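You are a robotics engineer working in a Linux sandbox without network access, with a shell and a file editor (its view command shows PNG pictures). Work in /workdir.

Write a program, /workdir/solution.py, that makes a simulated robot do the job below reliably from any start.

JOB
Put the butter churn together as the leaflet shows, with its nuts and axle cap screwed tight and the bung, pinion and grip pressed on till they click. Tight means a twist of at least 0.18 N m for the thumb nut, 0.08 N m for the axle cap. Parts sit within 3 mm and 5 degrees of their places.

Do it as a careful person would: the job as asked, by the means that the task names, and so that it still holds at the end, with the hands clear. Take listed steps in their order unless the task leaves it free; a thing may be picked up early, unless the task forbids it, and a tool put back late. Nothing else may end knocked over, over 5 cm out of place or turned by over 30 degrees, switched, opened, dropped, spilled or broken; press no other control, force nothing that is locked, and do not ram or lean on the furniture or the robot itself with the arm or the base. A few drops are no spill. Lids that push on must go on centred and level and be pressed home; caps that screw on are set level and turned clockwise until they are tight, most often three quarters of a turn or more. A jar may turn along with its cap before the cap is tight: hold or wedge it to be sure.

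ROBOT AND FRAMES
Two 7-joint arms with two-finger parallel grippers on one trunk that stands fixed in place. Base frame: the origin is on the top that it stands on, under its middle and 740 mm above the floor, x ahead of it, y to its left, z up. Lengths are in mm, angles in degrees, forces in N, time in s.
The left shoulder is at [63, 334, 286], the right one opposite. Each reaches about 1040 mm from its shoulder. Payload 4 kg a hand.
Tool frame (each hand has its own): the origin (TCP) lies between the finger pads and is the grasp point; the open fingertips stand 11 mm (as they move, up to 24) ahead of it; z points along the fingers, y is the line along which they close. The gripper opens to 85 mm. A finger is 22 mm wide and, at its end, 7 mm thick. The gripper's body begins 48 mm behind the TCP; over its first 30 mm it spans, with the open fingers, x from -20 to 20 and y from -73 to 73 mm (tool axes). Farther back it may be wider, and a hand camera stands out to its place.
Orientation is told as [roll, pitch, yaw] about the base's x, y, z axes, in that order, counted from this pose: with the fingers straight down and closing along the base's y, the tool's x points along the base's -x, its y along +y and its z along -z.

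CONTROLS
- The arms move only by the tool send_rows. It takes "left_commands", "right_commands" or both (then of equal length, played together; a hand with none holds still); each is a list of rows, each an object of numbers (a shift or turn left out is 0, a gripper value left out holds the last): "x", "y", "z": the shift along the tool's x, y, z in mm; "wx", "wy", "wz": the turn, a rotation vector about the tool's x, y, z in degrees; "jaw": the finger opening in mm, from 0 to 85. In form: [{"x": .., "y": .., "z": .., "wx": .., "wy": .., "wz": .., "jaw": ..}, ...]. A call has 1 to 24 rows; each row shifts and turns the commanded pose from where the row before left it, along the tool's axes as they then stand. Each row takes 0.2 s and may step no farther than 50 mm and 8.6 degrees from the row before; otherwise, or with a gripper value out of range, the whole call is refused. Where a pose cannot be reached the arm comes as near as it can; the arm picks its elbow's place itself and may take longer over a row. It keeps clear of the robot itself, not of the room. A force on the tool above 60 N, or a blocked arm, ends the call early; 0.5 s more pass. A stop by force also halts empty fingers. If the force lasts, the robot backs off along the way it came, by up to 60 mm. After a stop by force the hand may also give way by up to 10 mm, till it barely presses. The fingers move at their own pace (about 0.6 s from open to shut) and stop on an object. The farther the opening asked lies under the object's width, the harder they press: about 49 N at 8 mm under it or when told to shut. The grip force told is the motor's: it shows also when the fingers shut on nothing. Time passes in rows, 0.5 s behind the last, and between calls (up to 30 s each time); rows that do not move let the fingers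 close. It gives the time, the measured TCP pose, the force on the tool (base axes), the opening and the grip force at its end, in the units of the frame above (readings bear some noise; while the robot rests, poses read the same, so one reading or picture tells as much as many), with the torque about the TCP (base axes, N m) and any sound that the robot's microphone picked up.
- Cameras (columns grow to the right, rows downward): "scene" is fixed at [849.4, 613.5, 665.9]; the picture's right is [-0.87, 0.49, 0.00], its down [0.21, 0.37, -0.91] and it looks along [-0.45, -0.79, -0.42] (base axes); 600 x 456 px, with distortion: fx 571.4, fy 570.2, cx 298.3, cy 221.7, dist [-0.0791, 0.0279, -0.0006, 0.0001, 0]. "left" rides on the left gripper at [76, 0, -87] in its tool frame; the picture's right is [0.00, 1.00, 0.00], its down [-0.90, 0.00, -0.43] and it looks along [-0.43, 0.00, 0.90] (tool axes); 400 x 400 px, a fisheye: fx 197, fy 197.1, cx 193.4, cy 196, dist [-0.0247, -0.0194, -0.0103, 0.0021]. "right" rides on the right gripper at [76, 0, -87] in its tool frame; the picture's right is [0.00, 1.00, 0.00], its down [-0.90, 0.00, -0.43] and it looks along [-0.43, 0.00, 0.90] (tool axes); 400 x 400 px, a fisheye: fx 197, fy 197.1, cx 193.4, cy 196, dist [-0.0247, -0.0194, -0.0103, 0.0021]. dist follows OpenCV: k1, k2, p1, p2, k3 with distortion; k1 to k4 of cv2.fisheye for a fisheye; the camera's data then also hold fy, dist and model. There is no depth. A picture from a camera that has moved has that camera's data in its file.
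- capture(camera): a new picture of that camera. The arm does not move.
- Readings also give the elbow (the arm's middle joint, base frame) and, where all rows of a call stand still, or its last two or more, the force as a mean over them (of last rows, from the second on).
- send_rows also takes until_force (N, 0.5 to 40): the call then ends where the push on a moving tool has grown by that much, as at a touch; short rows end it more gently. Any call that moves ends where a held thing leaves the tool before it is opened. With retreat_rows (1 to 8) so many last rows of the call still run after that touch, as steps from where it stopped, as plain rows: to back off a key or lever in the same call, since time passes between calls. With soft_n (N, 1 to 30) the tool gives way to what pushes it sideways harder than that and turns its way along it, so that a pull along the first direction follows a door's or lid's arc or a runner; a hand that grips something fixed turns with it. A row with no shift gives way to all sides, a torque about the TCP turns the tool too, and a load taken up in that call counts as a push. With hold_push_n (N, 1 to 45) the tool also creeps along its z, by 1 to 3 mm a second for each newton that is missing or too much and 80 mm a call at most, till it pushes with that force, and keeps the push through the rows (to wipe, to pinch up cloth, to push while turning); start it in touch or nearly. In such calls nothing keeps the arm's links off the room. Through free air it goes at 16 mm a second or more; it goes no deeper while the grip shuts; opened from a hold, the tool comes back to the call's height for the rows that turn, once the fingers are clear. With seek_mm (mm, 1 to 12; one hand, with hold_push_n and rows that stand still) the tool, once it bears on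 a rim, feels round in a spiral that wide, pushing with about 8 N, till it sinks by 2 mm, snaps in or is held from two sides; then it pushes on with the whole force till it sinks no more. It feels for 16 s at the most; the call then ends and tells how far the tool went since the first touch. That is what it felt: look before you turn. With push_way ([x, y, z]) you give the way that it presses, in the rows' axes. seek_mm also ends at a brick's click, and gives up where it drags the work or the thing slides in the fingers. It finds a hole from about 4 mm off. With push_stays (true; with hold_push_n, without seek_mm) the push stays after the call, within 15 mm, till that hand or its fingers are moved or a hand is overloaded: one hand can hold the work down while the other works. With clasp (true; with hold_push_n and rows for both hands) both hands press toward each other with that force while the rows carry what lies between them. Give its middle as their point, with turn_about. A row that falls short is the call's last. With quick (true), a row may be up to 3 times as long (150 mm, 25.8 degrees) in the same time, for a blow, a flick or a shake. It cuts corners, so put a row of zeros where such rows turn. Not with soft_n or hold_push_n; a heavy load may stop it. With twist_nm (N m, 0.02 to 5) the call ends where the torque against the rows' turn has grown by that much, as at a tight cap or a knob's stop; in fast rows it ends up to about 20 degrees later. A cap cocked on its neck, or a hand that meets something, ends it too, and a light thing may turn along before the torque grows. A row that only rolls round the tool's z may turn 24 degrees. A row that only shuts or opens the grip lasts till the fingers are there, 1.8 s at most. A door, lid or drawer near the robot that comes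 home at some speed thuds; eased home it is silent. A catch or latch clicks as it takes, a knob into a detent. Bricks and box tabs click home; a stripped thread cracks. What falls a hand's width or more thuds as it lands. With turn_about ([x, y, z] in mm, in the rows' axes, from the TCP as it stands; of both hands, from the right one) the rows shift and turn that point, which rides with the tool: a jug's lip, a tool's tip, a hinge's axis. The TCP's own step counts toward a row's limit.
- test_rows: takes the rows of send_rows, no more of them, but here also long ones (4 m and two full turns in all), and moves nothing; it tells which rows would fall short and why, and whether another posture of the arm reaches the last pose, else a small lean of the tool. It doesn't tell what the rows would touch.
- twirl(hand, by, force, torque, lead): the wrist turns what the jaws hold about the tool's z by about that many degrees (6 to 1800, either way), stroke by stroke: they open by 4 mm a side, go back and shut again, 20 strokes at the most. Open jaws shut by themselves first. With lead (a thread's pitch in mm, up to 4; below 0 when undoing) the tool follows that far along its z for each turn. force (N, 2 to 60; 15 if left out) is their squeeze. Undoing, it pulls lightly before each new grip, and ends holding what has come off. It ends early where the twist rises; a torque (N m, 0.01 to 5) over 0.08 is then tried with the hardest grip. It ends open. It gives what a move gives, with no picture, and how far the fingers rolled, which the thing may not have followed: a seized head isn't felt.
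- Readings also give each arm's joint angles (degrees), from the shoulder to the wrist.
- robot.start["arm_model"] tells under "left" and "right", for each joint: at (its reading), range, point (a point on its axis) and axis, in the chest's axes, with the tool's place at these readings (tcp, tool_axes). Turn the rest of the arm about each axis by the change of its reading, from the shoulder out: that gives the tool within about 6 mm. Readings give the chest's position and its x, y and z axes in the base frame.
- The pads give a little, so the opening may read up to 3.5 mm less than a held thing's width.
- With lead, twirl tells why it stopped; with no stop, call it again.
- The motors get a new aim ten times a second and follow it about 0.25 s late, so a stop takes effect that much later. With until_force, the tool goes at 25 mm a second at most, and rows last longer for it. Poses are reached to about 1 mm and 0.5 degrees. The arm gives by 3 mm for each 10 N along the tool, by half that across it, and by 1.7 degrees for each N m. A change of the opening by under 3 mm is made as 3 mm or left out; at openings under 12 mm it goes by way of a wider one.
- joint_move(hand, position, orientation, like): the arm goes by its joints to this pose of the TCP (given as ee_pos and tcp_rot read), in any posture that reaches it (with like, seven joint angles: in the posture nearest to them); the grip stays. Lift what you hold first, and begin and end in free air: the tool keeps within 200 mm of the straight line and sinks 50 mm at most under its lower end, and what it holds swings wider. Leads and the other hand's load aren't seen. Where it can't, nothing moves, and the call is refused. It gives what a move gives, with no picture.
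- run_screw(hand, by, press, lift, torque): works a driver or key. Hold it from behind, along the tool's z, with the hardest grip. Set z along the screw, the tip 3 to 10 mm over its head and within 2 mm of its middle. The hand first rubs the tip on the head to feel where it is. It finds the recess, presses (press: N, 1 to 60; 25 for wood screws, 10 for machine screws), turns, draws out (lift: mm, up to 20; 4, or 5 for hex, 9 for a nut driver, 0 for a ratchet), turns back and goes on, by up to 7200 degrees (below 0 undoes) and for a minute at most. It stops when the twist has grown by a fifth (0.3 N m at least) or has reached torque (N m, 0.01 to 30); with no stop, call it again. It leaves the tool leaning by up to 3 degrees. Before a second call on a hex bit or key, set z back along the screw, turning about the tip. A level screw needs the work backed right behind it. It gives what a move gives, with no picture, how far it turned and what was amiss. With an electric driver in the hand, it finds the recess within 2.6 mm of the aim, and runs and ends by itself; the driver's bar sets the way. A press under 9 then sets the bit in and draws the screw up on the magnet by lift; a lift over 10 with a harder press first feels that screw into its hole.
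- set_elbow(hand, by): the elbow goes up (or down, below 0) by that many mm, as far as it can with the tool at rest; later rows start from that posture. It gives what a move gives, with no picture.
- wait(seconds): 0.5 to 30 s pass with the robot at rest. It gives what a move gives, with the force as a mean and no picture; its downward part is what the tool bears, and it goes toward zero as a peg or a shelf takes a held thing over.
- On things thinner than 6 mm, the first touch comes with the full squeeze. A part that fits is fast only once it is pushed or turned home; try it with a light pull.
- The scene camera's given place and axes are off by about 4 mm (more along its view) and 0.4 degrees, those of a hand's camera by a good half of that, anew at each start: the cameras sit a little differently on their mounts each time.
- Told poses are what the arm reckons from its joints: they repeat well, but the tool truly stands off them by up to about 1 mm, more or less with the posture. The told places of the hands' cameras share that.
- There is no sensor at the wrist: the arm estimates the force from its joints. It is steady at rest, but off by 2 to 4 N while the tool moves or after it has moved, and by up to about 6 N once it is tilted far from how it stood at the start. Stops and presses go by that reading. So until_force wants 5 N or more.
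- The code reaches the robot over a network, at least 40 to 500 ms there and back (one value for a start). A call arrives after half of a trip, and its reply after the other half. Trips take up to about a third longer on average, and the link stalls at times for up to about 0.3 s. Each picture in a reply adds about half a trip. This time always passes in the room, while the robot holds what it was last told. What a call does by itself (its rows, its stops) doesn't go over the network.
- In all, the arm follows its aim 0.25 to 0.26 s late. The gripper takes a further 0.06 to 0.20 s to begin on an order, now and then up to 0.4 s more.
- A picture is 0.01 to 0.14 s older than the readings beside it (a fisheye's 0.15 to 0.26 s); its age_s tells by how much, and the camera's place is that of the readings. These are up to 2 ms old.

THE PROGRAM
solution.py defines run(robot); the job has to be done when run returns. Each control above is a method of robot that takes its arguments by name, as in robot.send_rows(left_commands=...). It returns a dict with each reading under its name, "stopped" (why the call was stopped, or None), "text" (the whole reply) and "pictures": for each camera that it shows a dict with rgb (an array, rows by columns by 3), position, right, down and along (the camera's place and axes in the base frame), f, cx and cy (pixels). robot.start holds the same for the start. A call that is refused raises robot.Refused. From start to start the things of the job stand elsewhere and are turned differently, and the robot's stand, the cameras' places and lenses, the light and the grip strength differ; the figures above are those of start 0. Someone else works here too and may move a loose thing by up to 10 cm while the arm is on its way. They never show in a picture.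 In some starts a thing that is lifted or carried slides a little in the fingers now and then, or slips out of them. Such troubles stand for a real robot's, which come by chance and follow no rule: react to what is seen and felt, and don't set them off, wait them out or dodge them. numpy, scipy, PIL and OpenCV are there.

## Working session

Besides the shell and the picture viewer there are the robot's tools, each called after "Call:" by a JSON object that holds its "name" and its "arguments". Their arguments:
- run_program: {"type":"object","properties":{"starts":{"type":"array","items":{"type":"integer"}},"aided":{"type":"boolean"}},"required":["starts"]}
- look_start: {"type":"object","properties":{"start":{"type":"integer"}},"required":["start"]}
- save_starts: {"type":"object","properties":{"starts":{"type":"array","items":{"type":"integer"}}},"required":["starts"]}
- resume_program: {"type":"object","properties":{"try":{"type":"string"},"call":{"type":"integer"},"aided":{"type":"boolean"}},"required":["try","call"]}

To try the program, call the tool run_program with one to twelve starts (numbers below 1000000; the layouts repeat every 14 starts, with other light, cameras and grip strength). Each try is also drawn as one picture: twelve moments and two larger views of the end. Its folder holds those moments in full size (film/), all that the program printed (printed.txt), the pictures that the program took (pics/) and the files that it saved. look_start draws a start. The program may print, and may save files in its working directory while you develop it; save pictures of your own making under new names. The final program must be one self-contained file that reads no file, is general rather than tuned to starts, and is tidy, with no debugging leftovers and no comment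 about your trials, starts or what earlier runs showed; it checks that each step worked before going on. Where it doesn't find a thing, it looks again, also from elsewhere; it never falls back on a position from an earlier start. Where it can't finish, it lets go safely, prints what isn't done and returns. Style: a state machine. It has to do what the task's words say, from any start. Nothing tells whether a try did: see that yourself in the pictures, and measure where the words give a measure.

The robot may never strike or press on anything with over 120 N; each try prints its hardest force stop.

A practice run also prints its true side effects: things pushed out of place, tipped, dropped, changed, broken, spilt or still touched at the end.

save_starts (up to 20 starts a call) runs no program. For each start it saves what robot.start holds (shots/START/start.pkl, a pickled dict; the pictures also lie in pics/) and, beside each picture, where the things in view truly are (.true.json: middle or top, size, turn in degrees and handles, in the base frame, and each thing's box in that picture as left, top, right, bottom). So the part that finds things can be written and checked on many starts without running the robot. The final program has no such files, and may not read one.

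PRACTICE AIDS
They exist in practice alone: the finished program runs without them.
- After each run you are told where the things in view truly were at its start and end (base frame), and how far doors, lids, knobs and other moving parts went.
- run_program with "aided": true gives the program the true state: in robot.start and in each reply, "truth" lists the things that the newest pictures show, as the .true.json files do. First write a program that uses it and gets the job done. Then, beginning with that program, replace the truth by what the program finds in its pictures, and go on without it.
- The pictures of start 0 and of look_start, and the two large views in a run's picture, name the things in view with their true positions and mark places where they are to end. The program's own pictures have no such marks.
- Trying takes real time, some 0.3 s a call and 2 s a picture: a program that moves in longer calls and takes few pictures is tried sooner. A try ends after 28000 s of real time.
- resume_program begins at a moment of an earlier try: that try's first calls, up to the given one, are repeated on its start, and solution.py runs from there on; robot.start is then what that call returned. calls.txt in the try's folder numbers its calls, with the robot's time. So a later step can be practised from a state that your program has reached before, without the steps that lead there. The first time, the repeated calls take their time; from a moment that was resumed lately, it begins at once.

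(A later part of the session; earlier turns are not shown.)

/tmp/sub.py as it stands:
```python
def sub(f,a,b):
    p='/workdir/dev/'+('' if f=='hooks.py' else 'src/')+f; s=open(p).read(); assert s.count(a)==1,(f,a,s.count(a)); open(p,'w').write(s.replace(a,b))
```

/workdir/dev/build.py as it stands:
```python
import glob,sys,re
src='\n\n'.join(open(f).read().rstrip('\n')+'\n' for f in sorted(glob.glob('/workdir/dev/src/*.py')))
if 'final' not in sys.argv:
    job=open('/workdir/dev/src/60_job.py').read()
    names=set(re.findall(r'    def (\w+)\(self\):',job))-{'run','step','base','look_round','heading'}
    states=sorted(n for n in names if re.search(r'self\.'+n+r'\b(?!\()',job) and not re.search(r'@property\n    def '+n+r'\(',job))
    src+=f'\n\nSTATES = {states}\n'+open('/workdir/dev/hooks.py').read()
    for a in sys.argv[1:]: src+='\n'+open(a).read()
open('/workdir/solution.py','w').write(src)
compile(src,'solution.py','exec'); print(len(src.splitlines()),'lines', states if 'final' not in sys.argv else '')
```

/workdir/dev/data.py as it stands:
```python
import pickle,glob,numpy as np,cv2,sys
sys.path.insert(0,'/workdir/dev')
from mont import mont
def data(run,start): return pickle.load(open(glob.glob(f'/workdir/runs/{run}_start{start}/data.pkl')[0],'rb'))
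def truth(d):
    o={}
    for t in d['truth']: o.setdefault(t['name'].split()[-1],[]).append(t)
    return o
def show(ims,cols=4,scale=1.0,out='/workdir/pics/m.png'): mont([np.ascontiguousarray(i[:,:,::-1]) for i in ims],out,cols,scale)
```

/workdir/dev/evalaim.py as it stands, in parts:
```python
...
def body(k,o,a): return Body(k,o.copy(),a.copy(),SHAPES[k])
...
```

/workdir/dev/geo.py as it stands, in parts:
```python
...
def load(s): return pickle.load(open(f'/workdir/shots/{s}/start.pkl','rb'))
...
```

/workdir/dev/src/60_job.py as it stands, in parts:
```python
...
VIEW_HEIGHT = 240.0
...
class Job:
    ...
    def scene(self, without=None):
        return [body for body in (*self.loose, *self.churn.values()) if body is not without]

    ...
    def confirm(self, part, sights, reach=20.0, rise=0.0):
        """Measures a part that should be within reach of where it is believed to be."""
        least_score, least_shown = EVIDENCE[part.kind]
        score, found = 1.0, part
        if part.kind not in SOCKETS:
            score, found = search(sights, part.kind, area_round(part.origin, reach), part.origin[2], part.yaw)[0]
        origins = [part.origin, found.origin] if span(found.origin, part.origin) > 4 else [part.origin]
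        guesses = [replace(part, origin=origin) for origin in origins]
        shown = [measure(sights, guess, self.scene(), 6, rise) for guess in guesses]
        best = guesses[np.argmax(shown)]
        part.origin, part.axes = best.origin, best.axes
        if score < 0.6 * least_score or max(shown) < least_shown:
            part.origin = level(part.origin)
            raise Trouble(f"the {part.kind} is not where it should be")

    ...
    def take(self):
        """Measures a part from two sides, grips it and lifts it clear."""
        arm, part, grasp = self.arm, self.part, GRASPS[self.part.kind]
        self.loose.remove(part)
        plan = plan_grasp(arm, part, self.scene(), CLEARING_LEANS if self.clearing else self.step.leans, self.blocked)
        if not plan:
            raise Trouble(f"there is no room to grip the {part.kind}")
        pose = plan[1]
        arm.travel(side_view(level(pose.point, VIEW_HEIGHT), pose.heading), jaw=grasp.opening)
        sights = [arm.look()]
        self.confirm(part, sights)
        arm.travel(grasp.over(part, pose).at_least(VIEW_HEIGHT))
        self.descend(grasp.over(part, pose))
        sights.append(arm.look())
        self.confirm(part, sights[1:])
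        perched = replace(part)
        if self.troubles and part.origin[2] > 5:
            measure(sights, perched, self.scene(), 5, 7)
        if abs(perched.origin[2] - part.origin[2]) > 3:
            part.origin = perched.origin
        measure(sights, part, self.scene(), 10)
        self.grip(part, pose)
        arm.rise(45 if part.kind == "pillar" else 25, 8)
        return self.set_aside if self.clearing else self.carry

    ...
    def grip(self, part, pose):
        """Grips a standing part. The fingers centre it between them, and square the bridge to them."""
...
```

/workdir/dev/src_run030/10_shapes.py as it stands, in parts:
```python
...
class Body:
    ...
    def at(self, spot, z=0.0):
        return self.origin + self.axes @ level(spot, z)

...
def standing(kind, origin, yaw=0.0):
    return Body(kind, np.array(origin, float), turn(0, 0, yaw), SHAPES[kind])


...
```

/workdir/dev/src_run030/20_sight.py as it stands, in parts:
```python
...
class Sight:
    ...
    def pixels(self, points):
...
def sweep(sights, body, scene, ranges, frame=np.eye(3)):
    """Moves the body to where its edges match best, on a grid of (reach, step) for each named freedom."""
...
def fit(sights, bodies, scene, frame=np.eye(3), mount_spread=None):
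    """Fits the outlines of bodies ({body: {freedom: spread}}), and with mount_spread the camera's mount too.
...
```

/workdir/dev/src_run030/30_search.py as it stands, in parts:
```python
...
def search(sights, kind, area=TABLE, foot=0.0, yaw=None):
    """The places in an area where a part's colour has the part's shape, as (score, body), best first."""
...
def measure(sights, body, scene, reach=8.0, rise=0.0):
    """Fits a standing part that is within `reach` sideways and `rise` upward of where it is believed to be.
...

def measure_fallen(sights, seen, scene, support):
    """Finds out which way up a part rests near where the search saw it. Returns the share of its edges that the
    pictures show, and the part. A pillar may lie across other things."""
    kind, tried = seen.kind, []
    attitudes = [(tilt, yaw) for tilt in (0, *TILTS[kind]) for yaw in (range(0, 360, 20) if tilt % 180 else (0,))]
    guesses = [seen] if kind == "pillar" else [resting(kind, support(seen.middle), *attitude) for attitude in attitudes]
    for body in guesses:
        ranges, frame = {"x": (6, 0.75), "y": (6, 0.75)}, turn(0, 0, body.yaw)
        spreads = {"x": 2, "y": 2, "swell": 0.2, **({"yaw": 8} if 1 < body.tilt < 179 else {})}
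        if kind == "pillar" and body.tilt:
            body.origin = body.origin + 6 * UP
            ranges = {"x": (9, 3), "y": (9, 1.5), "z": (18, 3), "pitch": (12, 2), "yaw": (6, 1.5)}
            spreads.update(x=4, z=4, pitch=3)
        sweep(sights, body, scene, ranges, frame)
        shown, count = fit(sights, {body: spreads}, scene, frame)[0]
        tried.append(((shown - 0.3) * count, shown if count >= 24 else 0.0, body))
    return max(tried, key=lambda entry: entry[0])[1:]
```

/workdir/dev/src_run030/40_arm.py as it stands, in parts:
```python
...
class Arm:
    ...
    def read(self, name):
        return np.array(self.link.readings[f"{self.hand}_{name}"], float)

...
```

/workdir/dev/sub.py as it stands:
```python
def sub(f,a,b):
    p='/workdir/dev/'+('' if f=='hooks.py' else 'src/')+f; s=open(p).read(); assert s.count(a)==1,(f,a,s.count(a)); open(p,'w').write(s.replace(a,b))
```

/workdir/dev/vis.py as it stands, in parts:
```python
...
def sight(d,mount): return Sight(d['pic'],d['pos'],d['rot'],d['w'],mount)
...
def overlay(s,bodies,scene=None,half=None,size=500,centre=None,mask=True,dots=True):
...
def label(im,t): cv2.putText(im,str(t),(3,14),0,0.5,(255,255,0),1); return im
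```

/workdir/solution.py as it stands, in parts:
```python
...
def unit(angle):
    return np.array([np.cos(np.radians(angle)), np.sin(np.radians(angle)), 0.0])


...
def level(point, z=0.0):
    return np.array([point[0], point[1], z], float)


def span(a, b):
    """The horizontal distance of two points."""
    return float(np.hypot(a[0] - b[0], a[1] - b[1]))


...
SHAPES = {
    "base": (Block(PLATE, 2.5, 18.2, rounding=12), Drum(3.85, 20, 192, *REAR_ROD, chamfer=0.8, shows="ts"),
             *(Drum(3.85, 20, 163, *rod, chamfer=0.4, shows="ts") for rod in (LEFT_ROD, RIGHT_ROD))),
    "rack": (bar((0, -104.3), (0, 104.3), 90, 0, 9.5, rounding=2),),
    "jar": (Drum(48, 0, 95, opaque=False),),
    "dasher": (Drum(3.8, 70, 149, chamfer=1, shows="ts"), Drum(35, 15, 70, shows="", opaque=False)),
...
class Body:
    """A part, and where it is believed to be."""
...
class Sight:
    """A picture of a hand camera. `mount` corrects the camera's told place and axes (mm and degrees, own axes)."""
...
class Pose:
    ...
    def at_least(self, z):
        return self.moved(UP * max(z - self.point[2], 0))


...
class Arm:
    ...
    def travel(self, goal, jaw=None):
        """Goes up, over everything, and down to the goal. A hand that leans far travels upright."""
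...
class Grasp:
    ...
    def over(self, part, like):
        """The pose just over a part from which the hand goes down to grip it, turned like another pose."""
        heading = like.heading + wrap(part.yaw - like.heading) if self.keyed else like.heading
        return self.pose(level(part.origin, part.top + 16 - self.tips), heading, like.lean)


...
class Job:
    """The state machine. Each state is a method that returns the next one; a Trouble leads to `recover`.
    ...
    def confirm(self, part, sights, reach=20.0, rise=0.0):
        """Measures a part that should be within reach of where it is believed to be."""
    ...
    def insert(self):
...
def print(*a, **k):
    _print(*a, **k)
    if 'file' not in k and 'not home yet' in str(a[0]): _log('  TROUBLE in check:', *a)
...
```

```bash
cd /workdir; python3 dev/build.py final; awk 'length>120' solution.py | wc -l; python3 -m pyflakes solution.py 2>/dev/null; python3 - <<'E'
import sys,pickle,numpy as np
sys.path.insert(0,'/workdir')
from solution import *
np.set_printoptions(precision=1,suppress=True)
R=pickle.load(open('/workdir/runs/030_start55/data.pkl','rb'))
for r in R:
    if r['tag']=='take' and r['part']:
        j=Job.__new__(Job); j.churn={}; j.loose=[Body(k,o.copy(),a.copy(),SHAPES[k]) for k,o,a in r['scene']]
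        k,o,a=r['part']; p=Body(k,o.copy(),a.copy(),SHAPES[k])
        try: j.confirm(p,[Sight(r['pic'],r['pos'],r['rot'],r['w'],r['mount'])]); print(k,o,p.origin,end=' | ')
        except Trouble as t: print(k,t)
E
echo; dev/S 030_start55 | awk '/take dasher/{p=1} /take lid/{p=0} p' | cut -c1-170
```

```text
1679 lines 
0
jar [ 101.5 -205.7    0. ] [ 101.6 -205.1    0. ] | jar [ 101.6 -205.1    0. ] [ 101.7 -205.3    0. ] | dasher [  64.1 -548.6   10. ] [  64.1 -547.6   10. ] | dasher [  64.1 -547.6   10. ] [  64.  -537.6   10. ] | lid [232.3 -87.6   0. ] [232.2 -88.    0. ] | lid [232.2 -88.    0. ] [231.6 -87.7   0. ] | bung [ 103.8 -621.3   11. ] [ 103.7 -621.7   11. ] | bung [ 103.7 -621.7   11. ] [ 103.8 -621.4   11. ] | pillar [  66.2 -654.    10. ] [  66.3 -652.9   10. ] | pillar [  66.3 -652.9   10. ] [  65.2 -652.8   10. ] | pillar [  57.6 -602.4   10. ] [  58.3 -602.1   10. ] | pillar [  58.3 -602.1   10. ] [  57.6 -601.7   10. ] | pillar [  74.2 -705.6   10. ] [  74.8 -704.    10. ] | pillar [  74.8 -704.    10. ] [  74.  -704.2   10. ] | bridge [ 274.7 -593.3    0. ] [ 274.3 -595.     0. ] | bridge the bridge is not where it should be
bridge [ 247.  -676.4    0. ] [ 247.1 -676.5    0. ] | bridge [ 247.1 -676.5    0. ] [ 246.6 -676.6    0. ] | bush [ 111.6 -672.5   11. ] [ 111.9 -672.1   11. ] | bush [ 111.9 -672.1   11. ] [ 111.7 -672.    11. ] | nut [ 419.  -475.2    0. ] [ 418.1 -474.4    0. ] | nut [ 418.1 -474.4    0. ] [ 417.6 -474.6    0. ] | nut [ 360.9 -435.4    0. ] [ 360.8 -434.9    0. ] | nut [ 360.8 -434.9    0. ] [ 360.2 -435.1    0. ] | pinion [ 364.1 -332.1    0. ] [ 364.2 -331.9    0. ] | pinion [ 364.2 -331.9    0. ] [ 364.3 -331.9    0. ] | wheel [ 294.8 -228.7    0. ] [ 295.6 -229.6    0. ] | wheel [ 295.6 -229.6    0. ] [ 294.2 -230.6    0.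 ] | cap [ 393.1 -241.1    0. ] [ 392.9 -240.1    0. ] | cap [ 392.9 -240.1    0. ] [ 392.8 -240.6    0. ] | grip [ 385.5 -177.     0. ] [ 384.9 -177.2    0. ] | grip [ 384.9 -177.2    0. ] [ 384.8 -177.2    0. ] | 
take dasher t=134.7
 look #17 
 fit 0.53/38 moved [-0. 0.2 0.] dasher [64.1 -547.6 10.] y0.0 ERR [0.1 0.4 0.]
 look #18 
 fit 0.45/62 moved [-0. 4. 0.] dasher [64. -537.6 10.] y0.0 ERR [0. 10.4 0.]
 fit 0.48/98 moved [0. 0.7 0.] dasher [64.1 -540.7 10.] y0.0 ERR [0.1 7.3 0.]
carry dasher t=152.7
aim dasher t=158.4
 look #19 dasher [251.9 -395.5 137.6] y88.5 ERR [-8.1 0.5 0.6]
 fit 0.78/380 moved [0. 0.1 0.] base [251.1 -393.8 0.] y-0.7 ERR [-0.3 -0.7 0.] dy0.3
 fit 0.42/49 moved [0.3 -0. 0.] dasher [252.2 -395.5 128.1] y88.5 ERR [-7.8 0.5 -8.9]
insert dasher t=165.5
 look #20 dasher [251.4 -395.3 32.4] y88.3 ERR [-5.6 -0.3 -7.6] TILT 2
 fit 0.36/49 moved [0.8 -0. 0.] dasher [252.2 -395.3 32.4] y88.3 ERR [-4.8 -0.3 -7.6] TILT 2
release dasher t=197.5
check dasher t=200.4
 look #21 
 look #22 
 fit 0.68/1037 moved [0.5 0.2 0.] base [251.7 -393.6 0.] y-0.9 ERR [0.3 -0.5 0.] dy0.1
 fit 0.47/89 moved [-0.1 0.2 0.] dasher [257. -395.1 26.] y-0.7 ERR [1. -1.1 3.] TILT 3
 TROUBLE in check: the dasher is not home yet: 0.0 mm high, 4.5 mm aside, 0.0 degrees askew
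regrip dasher t=209.4
insert dasher t=218.4
release dasher t=224.9
check dasher t=227.4
 look #23 
 look #24 
 fit 0.66/1051 moved [-0.1 0.1 0.] base [251.6 -393.6 0.] y-0.8 ERR [0.2 -0.4 0.] dy0.2
 fit 0.67/92 moved [-0.3 -0. 0.] dasher [249.1 -395.2 26.] y-0.9 ERR [-0.9 -1.2 0.] TILT 1
 TROUBLE in check: the dasher is not home yet: 0.0 mm high, 3.4 mm aside, 0.0 degrees askew
regrip dasher t=236.5
insert dasher t=244.4
release dasher t=246.3
check dasher t=248.8
 look #25 
 look #26 
 fit 0.67/1040 moved [-0. 0.1 0.] base [251.6 -393.5 0.] y-0.9 ERR [0.2 -0.3 0.] dy0.1
 fit 0.68/90 moved [0.2 0.1 0.] dasher [252.7 -395.7 26.] y-0.8 ERR [0.7 -1.7 0.]
 fit 0.68/90 moved [0. -0. 0.] dasher [252.7 -395.7 26.] y-0.8 ERR [0.7 -1.7 0.]
next_step lid t=257.9
choose lid t=257.9
```

```bash
cd /workdir; cat dev/vis.py | head -50; python3 - <<'E'
import sys,pickle,numpy as np,glob,re
# dasher and pillar take errors over all recent runs
for d in sorted(glob.glob('/workdir/runs/028_*')+glob.glob('/workdir/runs/029_*')+glob.glob('/workdir/runs/030_*')):
    st=None; out=[]; last=None
    for l in open(d+'/log.txt'):
        if not l.startswith(' '):
            if st and st[0]=='take' and last: out.append((st[1],last))
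            st=l.split()[:2]; last=None
        m=re.search(r'fit (\S+) .*ERR \[(.*?)\]',l)
        if m: last=[float(x) for x in m.group(2).split()]
    print(d[14:],[(k,e) for k,e in out if np.hypot(*e[:2])>1.7])
E
```

```text
import glob,sys,pickle
sys.path.insert(0,'/workdir/dev')
from data import data,truth,show
for _f in sorted(glob.glob('/workdir/dev/src/[0-3]*.py')): exec(compile(open(_f).read(),_f,'exec'))
np.set_printoptions(precision=2,suppress=True,linewidth=200)
def sight(d,mount): return Sight(d['pic'],d['pos'],d['rot'],d['w'],mount)
NAMES=['axle cap', 'bearing bush', 'churn base', 'churn jar', 'churn lid', 'crank grip', 'filler bung', 'gear bridge', 'gear wheel', 'paddle dasher', 'pillar', 'pinion', 'thumb nut']
OFF={'base':10.4,'bridge':14.4}
def true_bodies(tr):
    out=[]
    for t in tr:
        if t['name'] not in NAMES: continue
        k=t['name'].split()[-1]; a=t['yaw']-90
        out.append(standing(k,level(t['centre'],t['foot_top_z'][0])+OFF.get(k,0)*unit(a),a))
    ps=sorted([b for b in out if b.kind=='pillar' and 5<b.origin[2]<15],key=lambda b:b.origin[1])
    if len(ps)==3:
        r=standing('rack',[0,0,0],ps[0].yaw); r.origin=level(np.mean([p.origin for p in ps],0))-r.axes@level(RACK_PILLARS[1]); out.append(r)
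    return out
def overlay(s,bodies,scene=None,half=None,size=500,centre=None,mask=True,dots=True):
    pts=[Edges(s,b,scene if scene is not None else bodies,4) for b in bodies]
    px=np.vstack([e.pixels for e in pts])
    if centre is None: centre=(px.min(0)+px.max(0))/2 if len(px) else np.array([200,200])
    if half is None: half=max((px.max(0)-px.min(0)).max()/2+10,20) if len(px) else 200
    k=size/(2*half); M=np.array([[k,0,size/2-k*centre[0]],[0,k,size/2-k*centre[1]]])
    im=cv2.warpAffine(s.picture['rgb'],M,(size,size),flags=cv2.INTER_CUBIC)
    if mask:
        m=cv2.warpAffine(s.clear,M,(size,size))>0.5; c,_=cv2.findContours(m.astype(np.uint8),cv2.RETR_LIST,cv2.CHAIN_APPROX_NONE); cv2.drawContours(im,c,-1,(255,0,255),1)
    if dots:
        for p in px@M[:,:2].T+M[:,2]: cv2.circle(im,(int(p[0]*16),int(p[1]*16)),20,(0,255,255),-1,cv2.LINE_AA,4)
    return im
def label(im,t): cv2.putText(im,str(t),(3,14),0,0.5,(255,255,0),1); return im
028_start41 [('lid', [-1.8, 0.4, 0.0])]
029_start42 [('lid', [-1.8, 0.5, 0.0])]
029_start43 []
029_start44 []
029_start45 []
029_start46 []
029_start47 [('grip', [-1.8, -1.4, 0.0])]
029_start48 [('jar', [2.4, -1.1, 0.0])]
029_start49 []
029_start50 []
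029_start51 [('jar', [1.9, 0.7, 0.0])]
029_start52 [('jar', [0.3, 1.8, 0.0]), ('nut', [-1.6, 1.2, 0.0])]
029_start53 [('lid', [-1.6, -1.8, 0.0]), ('pillar', [-1.9, 1.0, -0.0]), ('wheel', [-1.8, -1.2, 0.0]), ('grip', [-1.7, -0.7, 0.0])]
030_start14 [('pillar', [-2.0, 1.0, -0.0]), ('nut', [-1.6, -0.9, 0.0])]
030_start16 []
030_start26 []
030_start30 [('jar', [-10.0, -118.3, 0.0])]
030_start40 [('wheel', [-1.7, 0.6, 0.0]), ('grip', [-2.1, -0.0, 0.0])]
030_start45 [('pillar', [-1.8, 1.1, 0.0])]
030_start54 [('grip', [-1.7, -0.6, 0.0])]
030_start55 [('dasher', [0.1, 7.3, 0.0])]
030_start56 []
030_start57 [('pillar', [-1.6, 1.0, 0.0])]
030_start58 [('pinion', [-13.4, 2.0, 0.0])]
030_start59 []
```

```bash
cd /workdir; cat > /tmp/v.py <<'E'
import sys; sys.path.insert(0,'/workdir/dev')
from vis import *
R=pickle.load(open('/workdir/runs/030_start55/data.pkl','rb'))
ims=[]
for i in (17,18):
    r=R[i]; s=sight(r,r['mount']); scene=[Body(k,o.copy(),a.copy(),SHAPES[k]) for k,o,a in r['scene']]
    good=standing('dasher',[64,-548,10]); bad=standing('dasher',[64,-537.6,10])
    c=s.pixels(good.at((0,0),115)[None])[0]
    ims+=[label(overlay(s,[good],scene,half=70,centre=c,size=420,dots=False),i),overlay(s,[good],scene,half=70,centre=c,size=420),overlay(s,[bad],scene,half=70,centre=c,size=420)]
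cv2.imwrite('/workdir/pics/m.png',np.vstack([np.hstack(ims[:3]),np.hstack(ims[3:])])[...,::-1])
E
python3 /tmp/v.py; dev/S 030_start58 | awk '/take pinion/{p=1} /take wheel/{p=0} p' | cut -c1-170; dev/S 030_start30 | awk '/take jar/{p=1} /take dasher/{p=0} p' | cut -c1-170 | head -40
```

```text
take pinion t=1119.8
 look #68 
 search pinion ['0.87@349,-363']
 fit 0.72/42 moved [-0.2 0. 0.] pinion [349.8 -362. 0.] y0.0 ERR [-0.2 -1. 0.]
 look #69 
 search pinion ['0.60@342,-360', '-0.03@368,-382']
 fit 0.46/78 moved [-0. 1. 0.] pinion [336.5 -359. 0.] y0.0 ERR [-13.5 2. 0.]
 fit 0.47/116 moved [0.1 -0. 0.] pinion [336.6 -359. 0.] y0.0 ERR [-13.4 2. 0.]
 TROUBLE in take: the hand met something over the pinion
recover pinion t=1141.3
find pinion t=1145.0
 look #70 
 TRUTH pinion [350.0, -361.0, 12.0] [0.0, 23.0] yaw 111.0 tilt 0
 look #71 
 TRUTH pinion [350.0, -361.0, 12.0] [0.0, 23.0] yaw 111.0 tilt 0
 look #72 
 TRUTH pinion [350.0, -361.0, 12.0] [0.0, 23.0] yaw 111.0 tilt 0
 look #73 
 TRUTH pinion [350.0, -361.0, 12.0] [0.0, 23.0] yaw 111.0 tilt 0
 look #74 
 TRUTH pinion [350.0, -361.0, 12.0] [0.0, 23.0] yaw 111.0 tilt 0
 look #75 
 TRUTH pinion [350.0, -361.0, 12.0] [0.0, 23.0] yaw 111.0 tilt 0
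 look #76 
 TRUTH pinion [350.0, -361.0, 12.0] [0.0, 23.0] yaw 111.0 tilt 0
 fit 0.85/973 moved [-0.1 0. 0.] rack [102. -630.8 0.] y-23.6
 search_fallen ['0.66@350,-361', '0.54@350,-361', '0.31@58,-363', '0.27@60,-363', '0.20@474,-387', '0.20@474,-719']
 fallen 0.52 pinion mid [352.2 -361.1 11.5] tilt 0 yaw 0 ERR [2.2 -0.1 -0.5] true tilt 0
 fallen 0.52 pinion mid [352.2 -361.1 11.5] tilt 0 yaw 0 ERR [2.2 -0.1 -0.5] true tilt 0
 cpu 6.3
inspect pinion t=1177.9
 look #77 
 look #78 
 look #79 
 search_fallen ['0.67@350,-359', '0.55@350,-361']
 fallen 0.50 pinion mid [350.3 -361.2 11.5] tilt 0 yaw 0 ERR [0.3 -0.2 -0.5] true tilt 0
next_step pinion t=1211.4
choose pinion t=1211.4
take pinion t=1211.4
 look #80 
 search pinion ['0.78@350,-359']
 fit 0.73/43 moved [-0.2 0.1 0.] pinion [350.1 -360.4 0.] y0.0 ERR [0.1 0.6 0.]
 look #81 
 search pinion ['0.57@342,-358', '-0.03@368,-380']
 fit 0.64/81 moved [0.8 -2.1 0.] pinion [349. -360.5 0.] y0.0 ERR [-1. 0.5 0.]
 fit 0.65/124 moved [0.2 -0.1 0.] pinion [349.2 -360.6 0.] y0.0 ERR [-0.8 0.4 0.]
set_aside pinion t=1240.0
 TROUBLE in set_aside: the pinion slipped out of the fingers
recover pinion t=1241.4
find pinion t=1244.2
 look #82 
 TRUTH pinion [344.0, -370.0, 12.0] [0.0, 23.0] yaw 105.0 tilt 0
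 look #83 
 TRUTH pinion [344.0, -370.0, 12.0] [0.0, 23.0] yaw 105.0 tilt 0
 look #84 
 TRUTH pinion [344.0, -370.0, 12.0] [0.0, 23.0] yaw 105.0 tilt 0
 look #85 
 TRUTH pinion [344.0, -370.0, 12.0] [0.0, 23.0] yaw 105.0 tilt 0
 look #86 
 TRUTH pinion [344.0, -370.0, 12.0] [0.0, 23.0] yaw 105.0 tilt 0
 look #87 
 TRUTH pinion [344.0, -370.0, 12.0] [0.0, 23.0] yaw 105.0 tilt 0
 look #88 
 TRUTH pinion [344.0, -370.0, 12.0] [0.0, 23.0] yaw 105.0 tilt 0
 fit 0.88/898 moved [0.1 0.2 0.] rack [102. -630.6 0.] y-23.6
 search_fallen ['0.64@344,-369', '0.52@346,-371', '0.36@78,-363', '0.32@76,-361', '0.22@474,-671', '0.22@474,-467']
 fallen 0.51 pinion mid [344.2 -370. 11.5] tilt 0 yaw 0 ERR [0.2 0. -0.5] true tilt 0
 fallen 0.51 pinion mid [344.2 -370. 11.5] tilt 0 yaw 0 ERR [0.2 0. -0.5] true tilt 0
 fallen 0.28 pinion mid [75.9 -361. 16.5] tilt 90 yaw 111 ERR [-268.1 9. 4.5] true tilt 0
 cpu 7.3
inspect pinion t=1278.6
 look #89 
 look #90 
 look #91 
 search_fallen ['0.68@342,-370', '0.56@344,-370']
 fallen 0.49 pinion mid [344.4 -370.3 11.5] tilt 0 yaw 0 ERR [0.4 -0.3 -0.5] true tilt 0
next_step pinion t=1310.9
choose pinion t=1310.9
take pinion t=1310.9
 look #92 
 search pinion ['0.74@346,-370']
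 fit 0.76/43 moved [-0. 0.1 0.] pinion [344.3 -369.5 0.] y0.0 ERR [0.3 0.5 0.]
 look #93 
 search pinion ['0.62@336,-369']
 fit 0.65/82 moved [1. 1.5 0.] pinion [343.3 -370.2 0.] y0.0 ERR [-0.7 -0.2 0.]
 fit 0.64/125 moved [0.1 0.1 0.] pinion [343.5 -370.1 0.] y0.0 ERR [-0.5 -0.1 0.]
set_aside pinion t=1340.3
next_step pinion t=1349.7
choose pinion t=1349.7
take pinion t=1349.7
 look #94 
 search pinion ['0.89@420,-431']
 fit 0.77/43 moved [0.1 -0. 0.] pinion [420.4 -430.9 0.] y-7.4 ERR [0.4 -0.9 0.]
 look #95 
 search pinion ['0.72@416,-427']
 fit 0.62/79 moved [0.9 0.8 0.] pinion [419.6 -429.8 0.] y-7.4 ERR [-0.4 0.2 0.]
 fit 0.64/122 moved [0.1 -0.2 0.] pinion [419.7 -429.9 0.] y-7.4 ERR [-0.3 0.1 0.]
carry pinion t=1376.4
aim pinion t=1380.3
 look #96 pinion [255.2 -386. 197.6] y-2.2 ERR [-0.8 -0. -0.4]
 fit 0.73/925 moved [0. -0.1 0.] base [255. -385.3 0.] y-10.1 ERR [-0.2 -0.5 0.] dy-0.1
 fit 0.67/40 moved [-0.7 0.1 0.] pinion [254.5 -385.9 197.6] y-2.2 ERR [-1.5 0.1 -0.4]
insert pinion t=1386.0
press pinion t=1389.2
release pinion t=1402.1
check pinion t=1404.6
 look #97 
 look #98 
 fit 0.69/1408 moved [0.3 -0.1 0.] base [255.3 -385.4 0.] y-10.2 ERR [0.1 -0.6 0.] dy-0.2
 search pinion ['0.65@253,-385']
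 fit 0.56/139 moved [-0.3 0.4 0.] pinion [255.1 -385.1 159.] y-10.1 ERR [0.1 -0.1 0.]
 fit 0.00/0 moved [0. 0. 0.] dasher [256. -385.9 26.] y-10.0 ERR [1. -0.9 -0.]
 fit 0.77/377 moved [-0.4 0.4 0.] lid [255.5 -385.9 109.] y-6.6 ERR [-0.5 0.1 -0.] dy3.4
next_step wheel t=1414.9
choose wheel t=1414.9
take jar t=108.1
 look #11 
 search jar ['1.06@94,-202', '0.64@112,-198', '0.12@74,-224']
 fit 0.61/231 moved [-0.1 0.3 0.] jar [93.8 -202.8 0.] y0.0 ERR [0.8 1.2 0.]
 look #12 
 search jar ['0.21@74,-223', '0.15@112,-191', '0.13@94,-185', '0.03@106,-219']
 fit 0.10/432 moved [0.4 -0.3 0.] jar [75. -228.3 0.] y0.0 ERR [-10. -118.3 0.]
 TROUBLE in take: the jar is not where it should be
recover jar t=125.9
find jar t=130.1
 look #13 
 TRUTH churn jar [85.0, -110.0, 48.0] [0.0, 95.0] yaw 63.0 tilt 0
 look #14 
 TRUTH churn jar [85.0, -110.0, 48.0] [0.0, 95.0] yaw 63.0 tilt 0
 look #15 
 TRUTH churn jar [85.0, -110.0, 48.0] [0.0, 95.0] yaw 63.0 tilt 0
 look #16 
 TRUTH churn jar [85.0, -110.0, 48.0] [0.0, 95.0] yaw 63.0 tilt 0
 look #17 
 TRUTH churn jar [85.0, -110.0, 48.0] [0.0, 95.0] yaw 63.0 tilt 0
 look #18 
 TRUTH churn jar [85.0, -110.0, 48.0] [0.0, 95.0] yaw 63.0 tilt 0
 look #19 
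 TRUTH churn jar [85.0, -110.0, 48.0] [0.0, 95.0] yaw 63.0 tilt 0
 fit 0.86/655 moved [-0.1 0.2 0.] rack [101.3 -630.8 0.] y-23.8
 search jar ['1.31@86,-111', '0.68@30,-9', '0.63@270,-381', '0.61@258,-113']
 fit 0.44/1170 moved [1.3 0.3 0.] jar [85.3 -110.7 0.] y0.0 ERR [0.3 -0.7 0.]
 fit 0.22/948 moved [-0.3 -0.2 0.] jar [27.7 -9.2 0.] y0.0 ERR [-57.3 100.8 0.]
choose jar t=190.2
take jar t=199.1
 look #20 
 search jar ['0.95@87,-111']
 fit 0.56/232 moved [0.4 -0.4 0.] jar [84.9 -109.6 0.] y0.0 ERR [-0.1 0.4 0.]
 look #21 
 search jar ['1.09@87,-112']
 fit 0.59/399 moved [0.2 -0.5 0.] jar [85.1 -109.4 0.] y0.0 ERR [0.1 0.6 0.]
 fit 0.58/630 moved [-0. -0.1 0.] jar [85.1 -109.4 0.] y0.0 ERR [0.1 0.6 0.]
carry jar t=226.0
thread_jar jar t=226.0
 look #22 jar [181.6 -312.6 49.1] y94.4 ERR [0.6 -0.6 0.1]
```

View /workdir/pics/m.png

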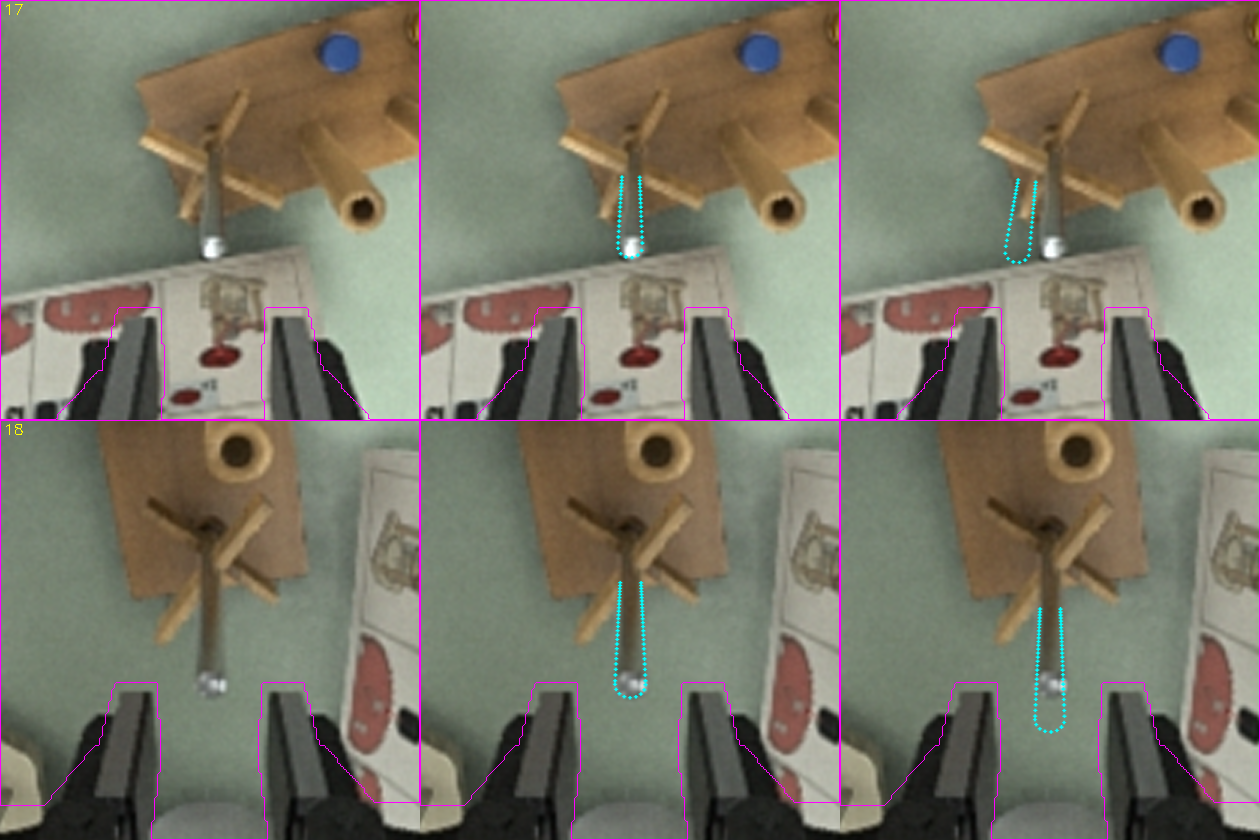

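```bash
cd /workdir; python3 - <<'E'
import sys
sys.path.insert(0,'/workdir/dev')
from sub import sub
sub('30_search.py', '''def measure_fallen(sights, seen, scene, support):''', '''def measure_from(origins, sights, body, scene, reach, rise=0.0):
    """Like measure, from several places where the part may be. The one that fits best counts."""
    guesses = [replace(body, origin=origin) for origin in origins]
    shown = [measure(sights, guess, scene, reach, rise) for guess in guesses]
    best = guesses[np.argmax(shown)]
    body.origin, body.axes = best.origin, best.axes
    return max(shown)


def measure_fallen(sights, seen, scene, support):''')
sub('60_job.py', '''        guesses = [replace(part, origin=origin) for origin in origins]
        shown = [measure(sights, guess, self.scene(), 6, rise) for guess in guesses]
        best = guesses[np.argmax(shown)]
        part.origin, part.axes = best.origin, best.axes
        if score < 0.6 * least_score or max(shown) < least_shown:
''', '''        if score < 0.6 * least_score or measure_from(origins, sights, part, self.scene(), 6, rise) < least_shown:
''')
sub('60_job.py', '''        self.confirm(part, sights)
        arm.travel(grasp.over(part, pose).at_least(VIEW_HEIGHT))
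''', '''        self.confirm(part, sights)
        first_seen = part.origin
        arm.travel(grasp.over(part, pose).at_least(VIEW_HEIGHT))
''')
sub('60_job.py', '''        measure(sights, part, self.scene(), 10)
        self.grip(part, pose)
''', '''        measure_from([level(first_seen, part.origin[2]), part.origin], sights, part, self.scene(), 10)
        self.grip(part, pose)
''')
E
python3 dev/build.py final
cat > dev/evaltake2.py <<'E'
import sys,glob,pickle,numpy as np
sys.path.insert(0,'/workdir')
from solution import *
from multiprocessing import Pool
NAMES=['axle cap', 'bearing bush', 'churn base', 'churn jar', 'churn lid', 'crank grip', 'filler bung', 'gear bridge', 'gear wheel', 'paddle dasher', 'pillar', 'pinion', 'thumb nut']
def err(p,tr):
    os=[level(t['centre'])+{'bridge':14.4}.get(p.kind,0)*unit(t['yaw']-90) for t in tr if t['name'] in NAMES and t['name'].split()[-1]==p.kind]
    return min([span(o,p.origin) for o in os],default=np.nan)
def one(d):
    R=pickle.load(open(d+'/data.pkl','rb')); out=[]; i=0
    while i<len(R)-1:
        a,b=R[i],R[i+1]; i+=1
        if a['tag']!='take' or b['tag']!='take' or not a.get('part') or a['part'][0]!=b['part'][0] or b['time']-a['time']>25: continue
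        i+=1
        j=Job.__new__(Job); j.churn={}; j.loose=[Body(k,o.copy(),x.copy(),SHAPES[k]) for k,o,x in a['scene']]
        k,o,x=a['part']; p=Body(k,o.copy(),x.copy(),SHAPES[k])
        S=[Sight(r['pic'],r['pos'],r['rot'],r['w'],r['mount']) for r in (a,b)]
        try:
            j.confirm(p,S[:1]); first=p.origin; j.confirm(p,S[1:])
        except Trouble: continue
        old=replace(p); measure(S,old,j.scene(),10)
        measure_from([level(first,p.origin[2]),p.origin],S,p,j.scene(),10)
        out.append((d[5:],k,err(old,b['truth']),err(p,b['truth'])))
    return out
with Pool(2) as p: res=sum(p.map(one,sorted(glob.glob('runs/028_*')+glob.glob('runs/029_*')+glob.glob('runs/030_*'))),[])
e=np.array([r[2:] for r in res]); print(len(e),np.nanmean(e,0),np.nanmax(e,0))
for r in res:
    if max(r[2:])>2.2 or abs(r[2]-r[3])>0.5: print(r[0],r[1],round(r[2],1),round(r[3],1))
E
time python3 dev/evaltake2.py
```

```text
1685 lines 
413 [0.86024335 0.86016622] [7.29282349 7.29282349]
029_start47 grip 2.3 2.3
029_start48 jar 2.6 2.6
029_start53 lid 2.4 2.4
030_start14 pillar 2.2 2.2
030_start55 dasher 7.3 7.3
real	0m53.253s
user	1m38.926s
sys	0m1.768s
```

```bash
cd /workdir; cat > /tmp/v.py <<'E'
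import sys; sys.path.insert(0,'/workdir/dev')
from vis import *
R=pickle.load(open('/workdir/runs/030_start55/data.pkl','rb'))
S=[sight(R[i],R[i]['mount']) for i in (17,18)]; scene=[Body(k,o.copy(),a.copy(),SHAPES[k]) for k,o,a in R[17]['scene']]
for y in (-548,-544,-540.7,-537.6):
    b=standing('dasher',[64,y,10]); r=fit(S,{b:{'x':1,'y':1,'swell':.2}},scene); 
    c=standing('dasher',[64,y,10]); sweep(S,c,scene,{'x':(10,1.25),'y':(10,1.25)})
    d=standing('dasher',[64,y,10]); m=measure(S,d,scene,3)
    print(y,r,b.origin,'sweep',c.origin,'m3',m,d.origin,[fit([s],{standing('dasher',[64,y,10]):{'x':.3,'y':.3}},scene) for s in S])
E
python3 /tmp/v.py
```

```text
-548 [(np.float64(0.5901976478559856), np.int64(97))] [  64.03 -547.67   10.  ] sweep [  64. -548.   10.] m3 0.5917991767424646 [  64.02 -547.63   10.  ] [[(np.float64(0.4925513826279552), np.int64(38))], [(np.float64(0.5110472340162614), np.int64(59))]]
-544 [(np.float64(0.5878736318573012), np.int64(97))] [  63.98 -547.27   10.  ] sweep [  64.   -547.75   10.  ] m3 0.4809506210939707 [  64.08 -540.72   10.  ] [[(np.float64(0.3013142012551225), np.int64(38))], [(np.float64(0.4517298215579234), np.int64(60))]]
-540.7 [(np.float64(0.48525782647257054), np.int64(98))] [  64.05 -540.69   10.  ] sweep [  64.  -540.7   10. ] m3 0.48474758752048525 [  64.05 -540.69   10.  ] [[(np.float64(0.4738710640605496), np.int64(38))], [(np.float64(0.44472165416838294), np.int64(60))]]
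-537.6 [(np.float64(0.46571768920088125), np.int64(98))] [  63.89 -540.33   10.  ] sweep [  64.   -541.35   10.  ] m3 0.48513162679871497 [  64.05 -540.69   10.  ] [[(np.float64(0.20660527075048482), np.int64(38))], [(np.float64(0.4152144486313266), np.int64(62))]]
```

```bash
cd /workdir; python3 - <<'E'
s=open('/workdir/dev/evaltake2.py').read()
s=s.replace('''        measure_from([level(first,p.origin[2]),p.origin],S,p,j.scene(),10)
        out.append((d[5:],k,err(old,b['truth']),err(p,b['truth'])))''','''        es=[]
        for reach in (4,6):
            q=replace(p); measure_from([level(first,p.origin[2]),p.origin],S,q,j.scene(),reach); es.append(err(q,b['truth']))
        out.append((d[5:],k,err(old,b['truth']),*es,err(replace(p,origin=first),b['truth']),err(p,b['truth'])))''')
s=s.replace("if max(r[2:])>2.2 or abs(r[2]-r[3])>0.5: print(r[0],r[1],round(r[2],1),round(r[3],1))","if max(r[2:])>3.2 or abs(r[2]-r[3])>0.5: print(r[0],r[1],np.round(r[2:],1))")
s=s.replace("glob.glob('runs/028_*')+","glob.glob('runs/022_*')+glob.glob('runs/028_*')+")
open('/workdir/dev/evaltake2.py','w').write(s)
E
time python3 dev/evaltake2.py
```

```text
664 [0.94432283 0.93325144 0.93380903 1.02073326 1.09803354] [ 7.29282349  2.77259895  2.78019207  5.59526712 10.38282633]
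022_start31 dasher [0.9 0.9 0.9 5.  1.6]
022_start34 dasher [1.8 1.9 1.8 5.6 1.7]
022_start34 pillar [1.  1.  1.  3.3 1. ]
028_start41 dasher [0.4 0.4 0.4 3.5 1.6]
029_start42 dasher [0.6 0.6 0.6 3.3 1.2]
029_start45 dasher [0.7 0.7 0.7 0.1 4.7]
029_start53 dasher [1.6 1.6 1.6 3.7 1.9]
030_start45 dasher [1.2 1.2 1.2 3.9 2.5]
030_start55 dasher [ 7.3  0.4  0.4  0.4 10.4]
030_start57 dasher [0.7 0.7 0.7 3.5 1.1]
030_start59 dasher [1.  1.  1.  3.4 2.2]
real	2m11.780s
user	4m1.545s
sys	0m2.081s
```

```bash
cd /workdir; python3 - <<'E'
import sys
sys.path.insert(0,'/workdir/dev')
from sub import sub
sub('60_job.py', "part.origin], sights, part, self.scene(), 10)", "part.origin], sights, part, self.scene(), 4)")
E
python3 dev/build.py final; awk 'length>120' solution.py | wc -l; python3 -c "import solution"; grep -n "truth\|open(\|_log" solution.py; cp solution.py dev/final_a.py
```

```text
1685 lines 
0
```

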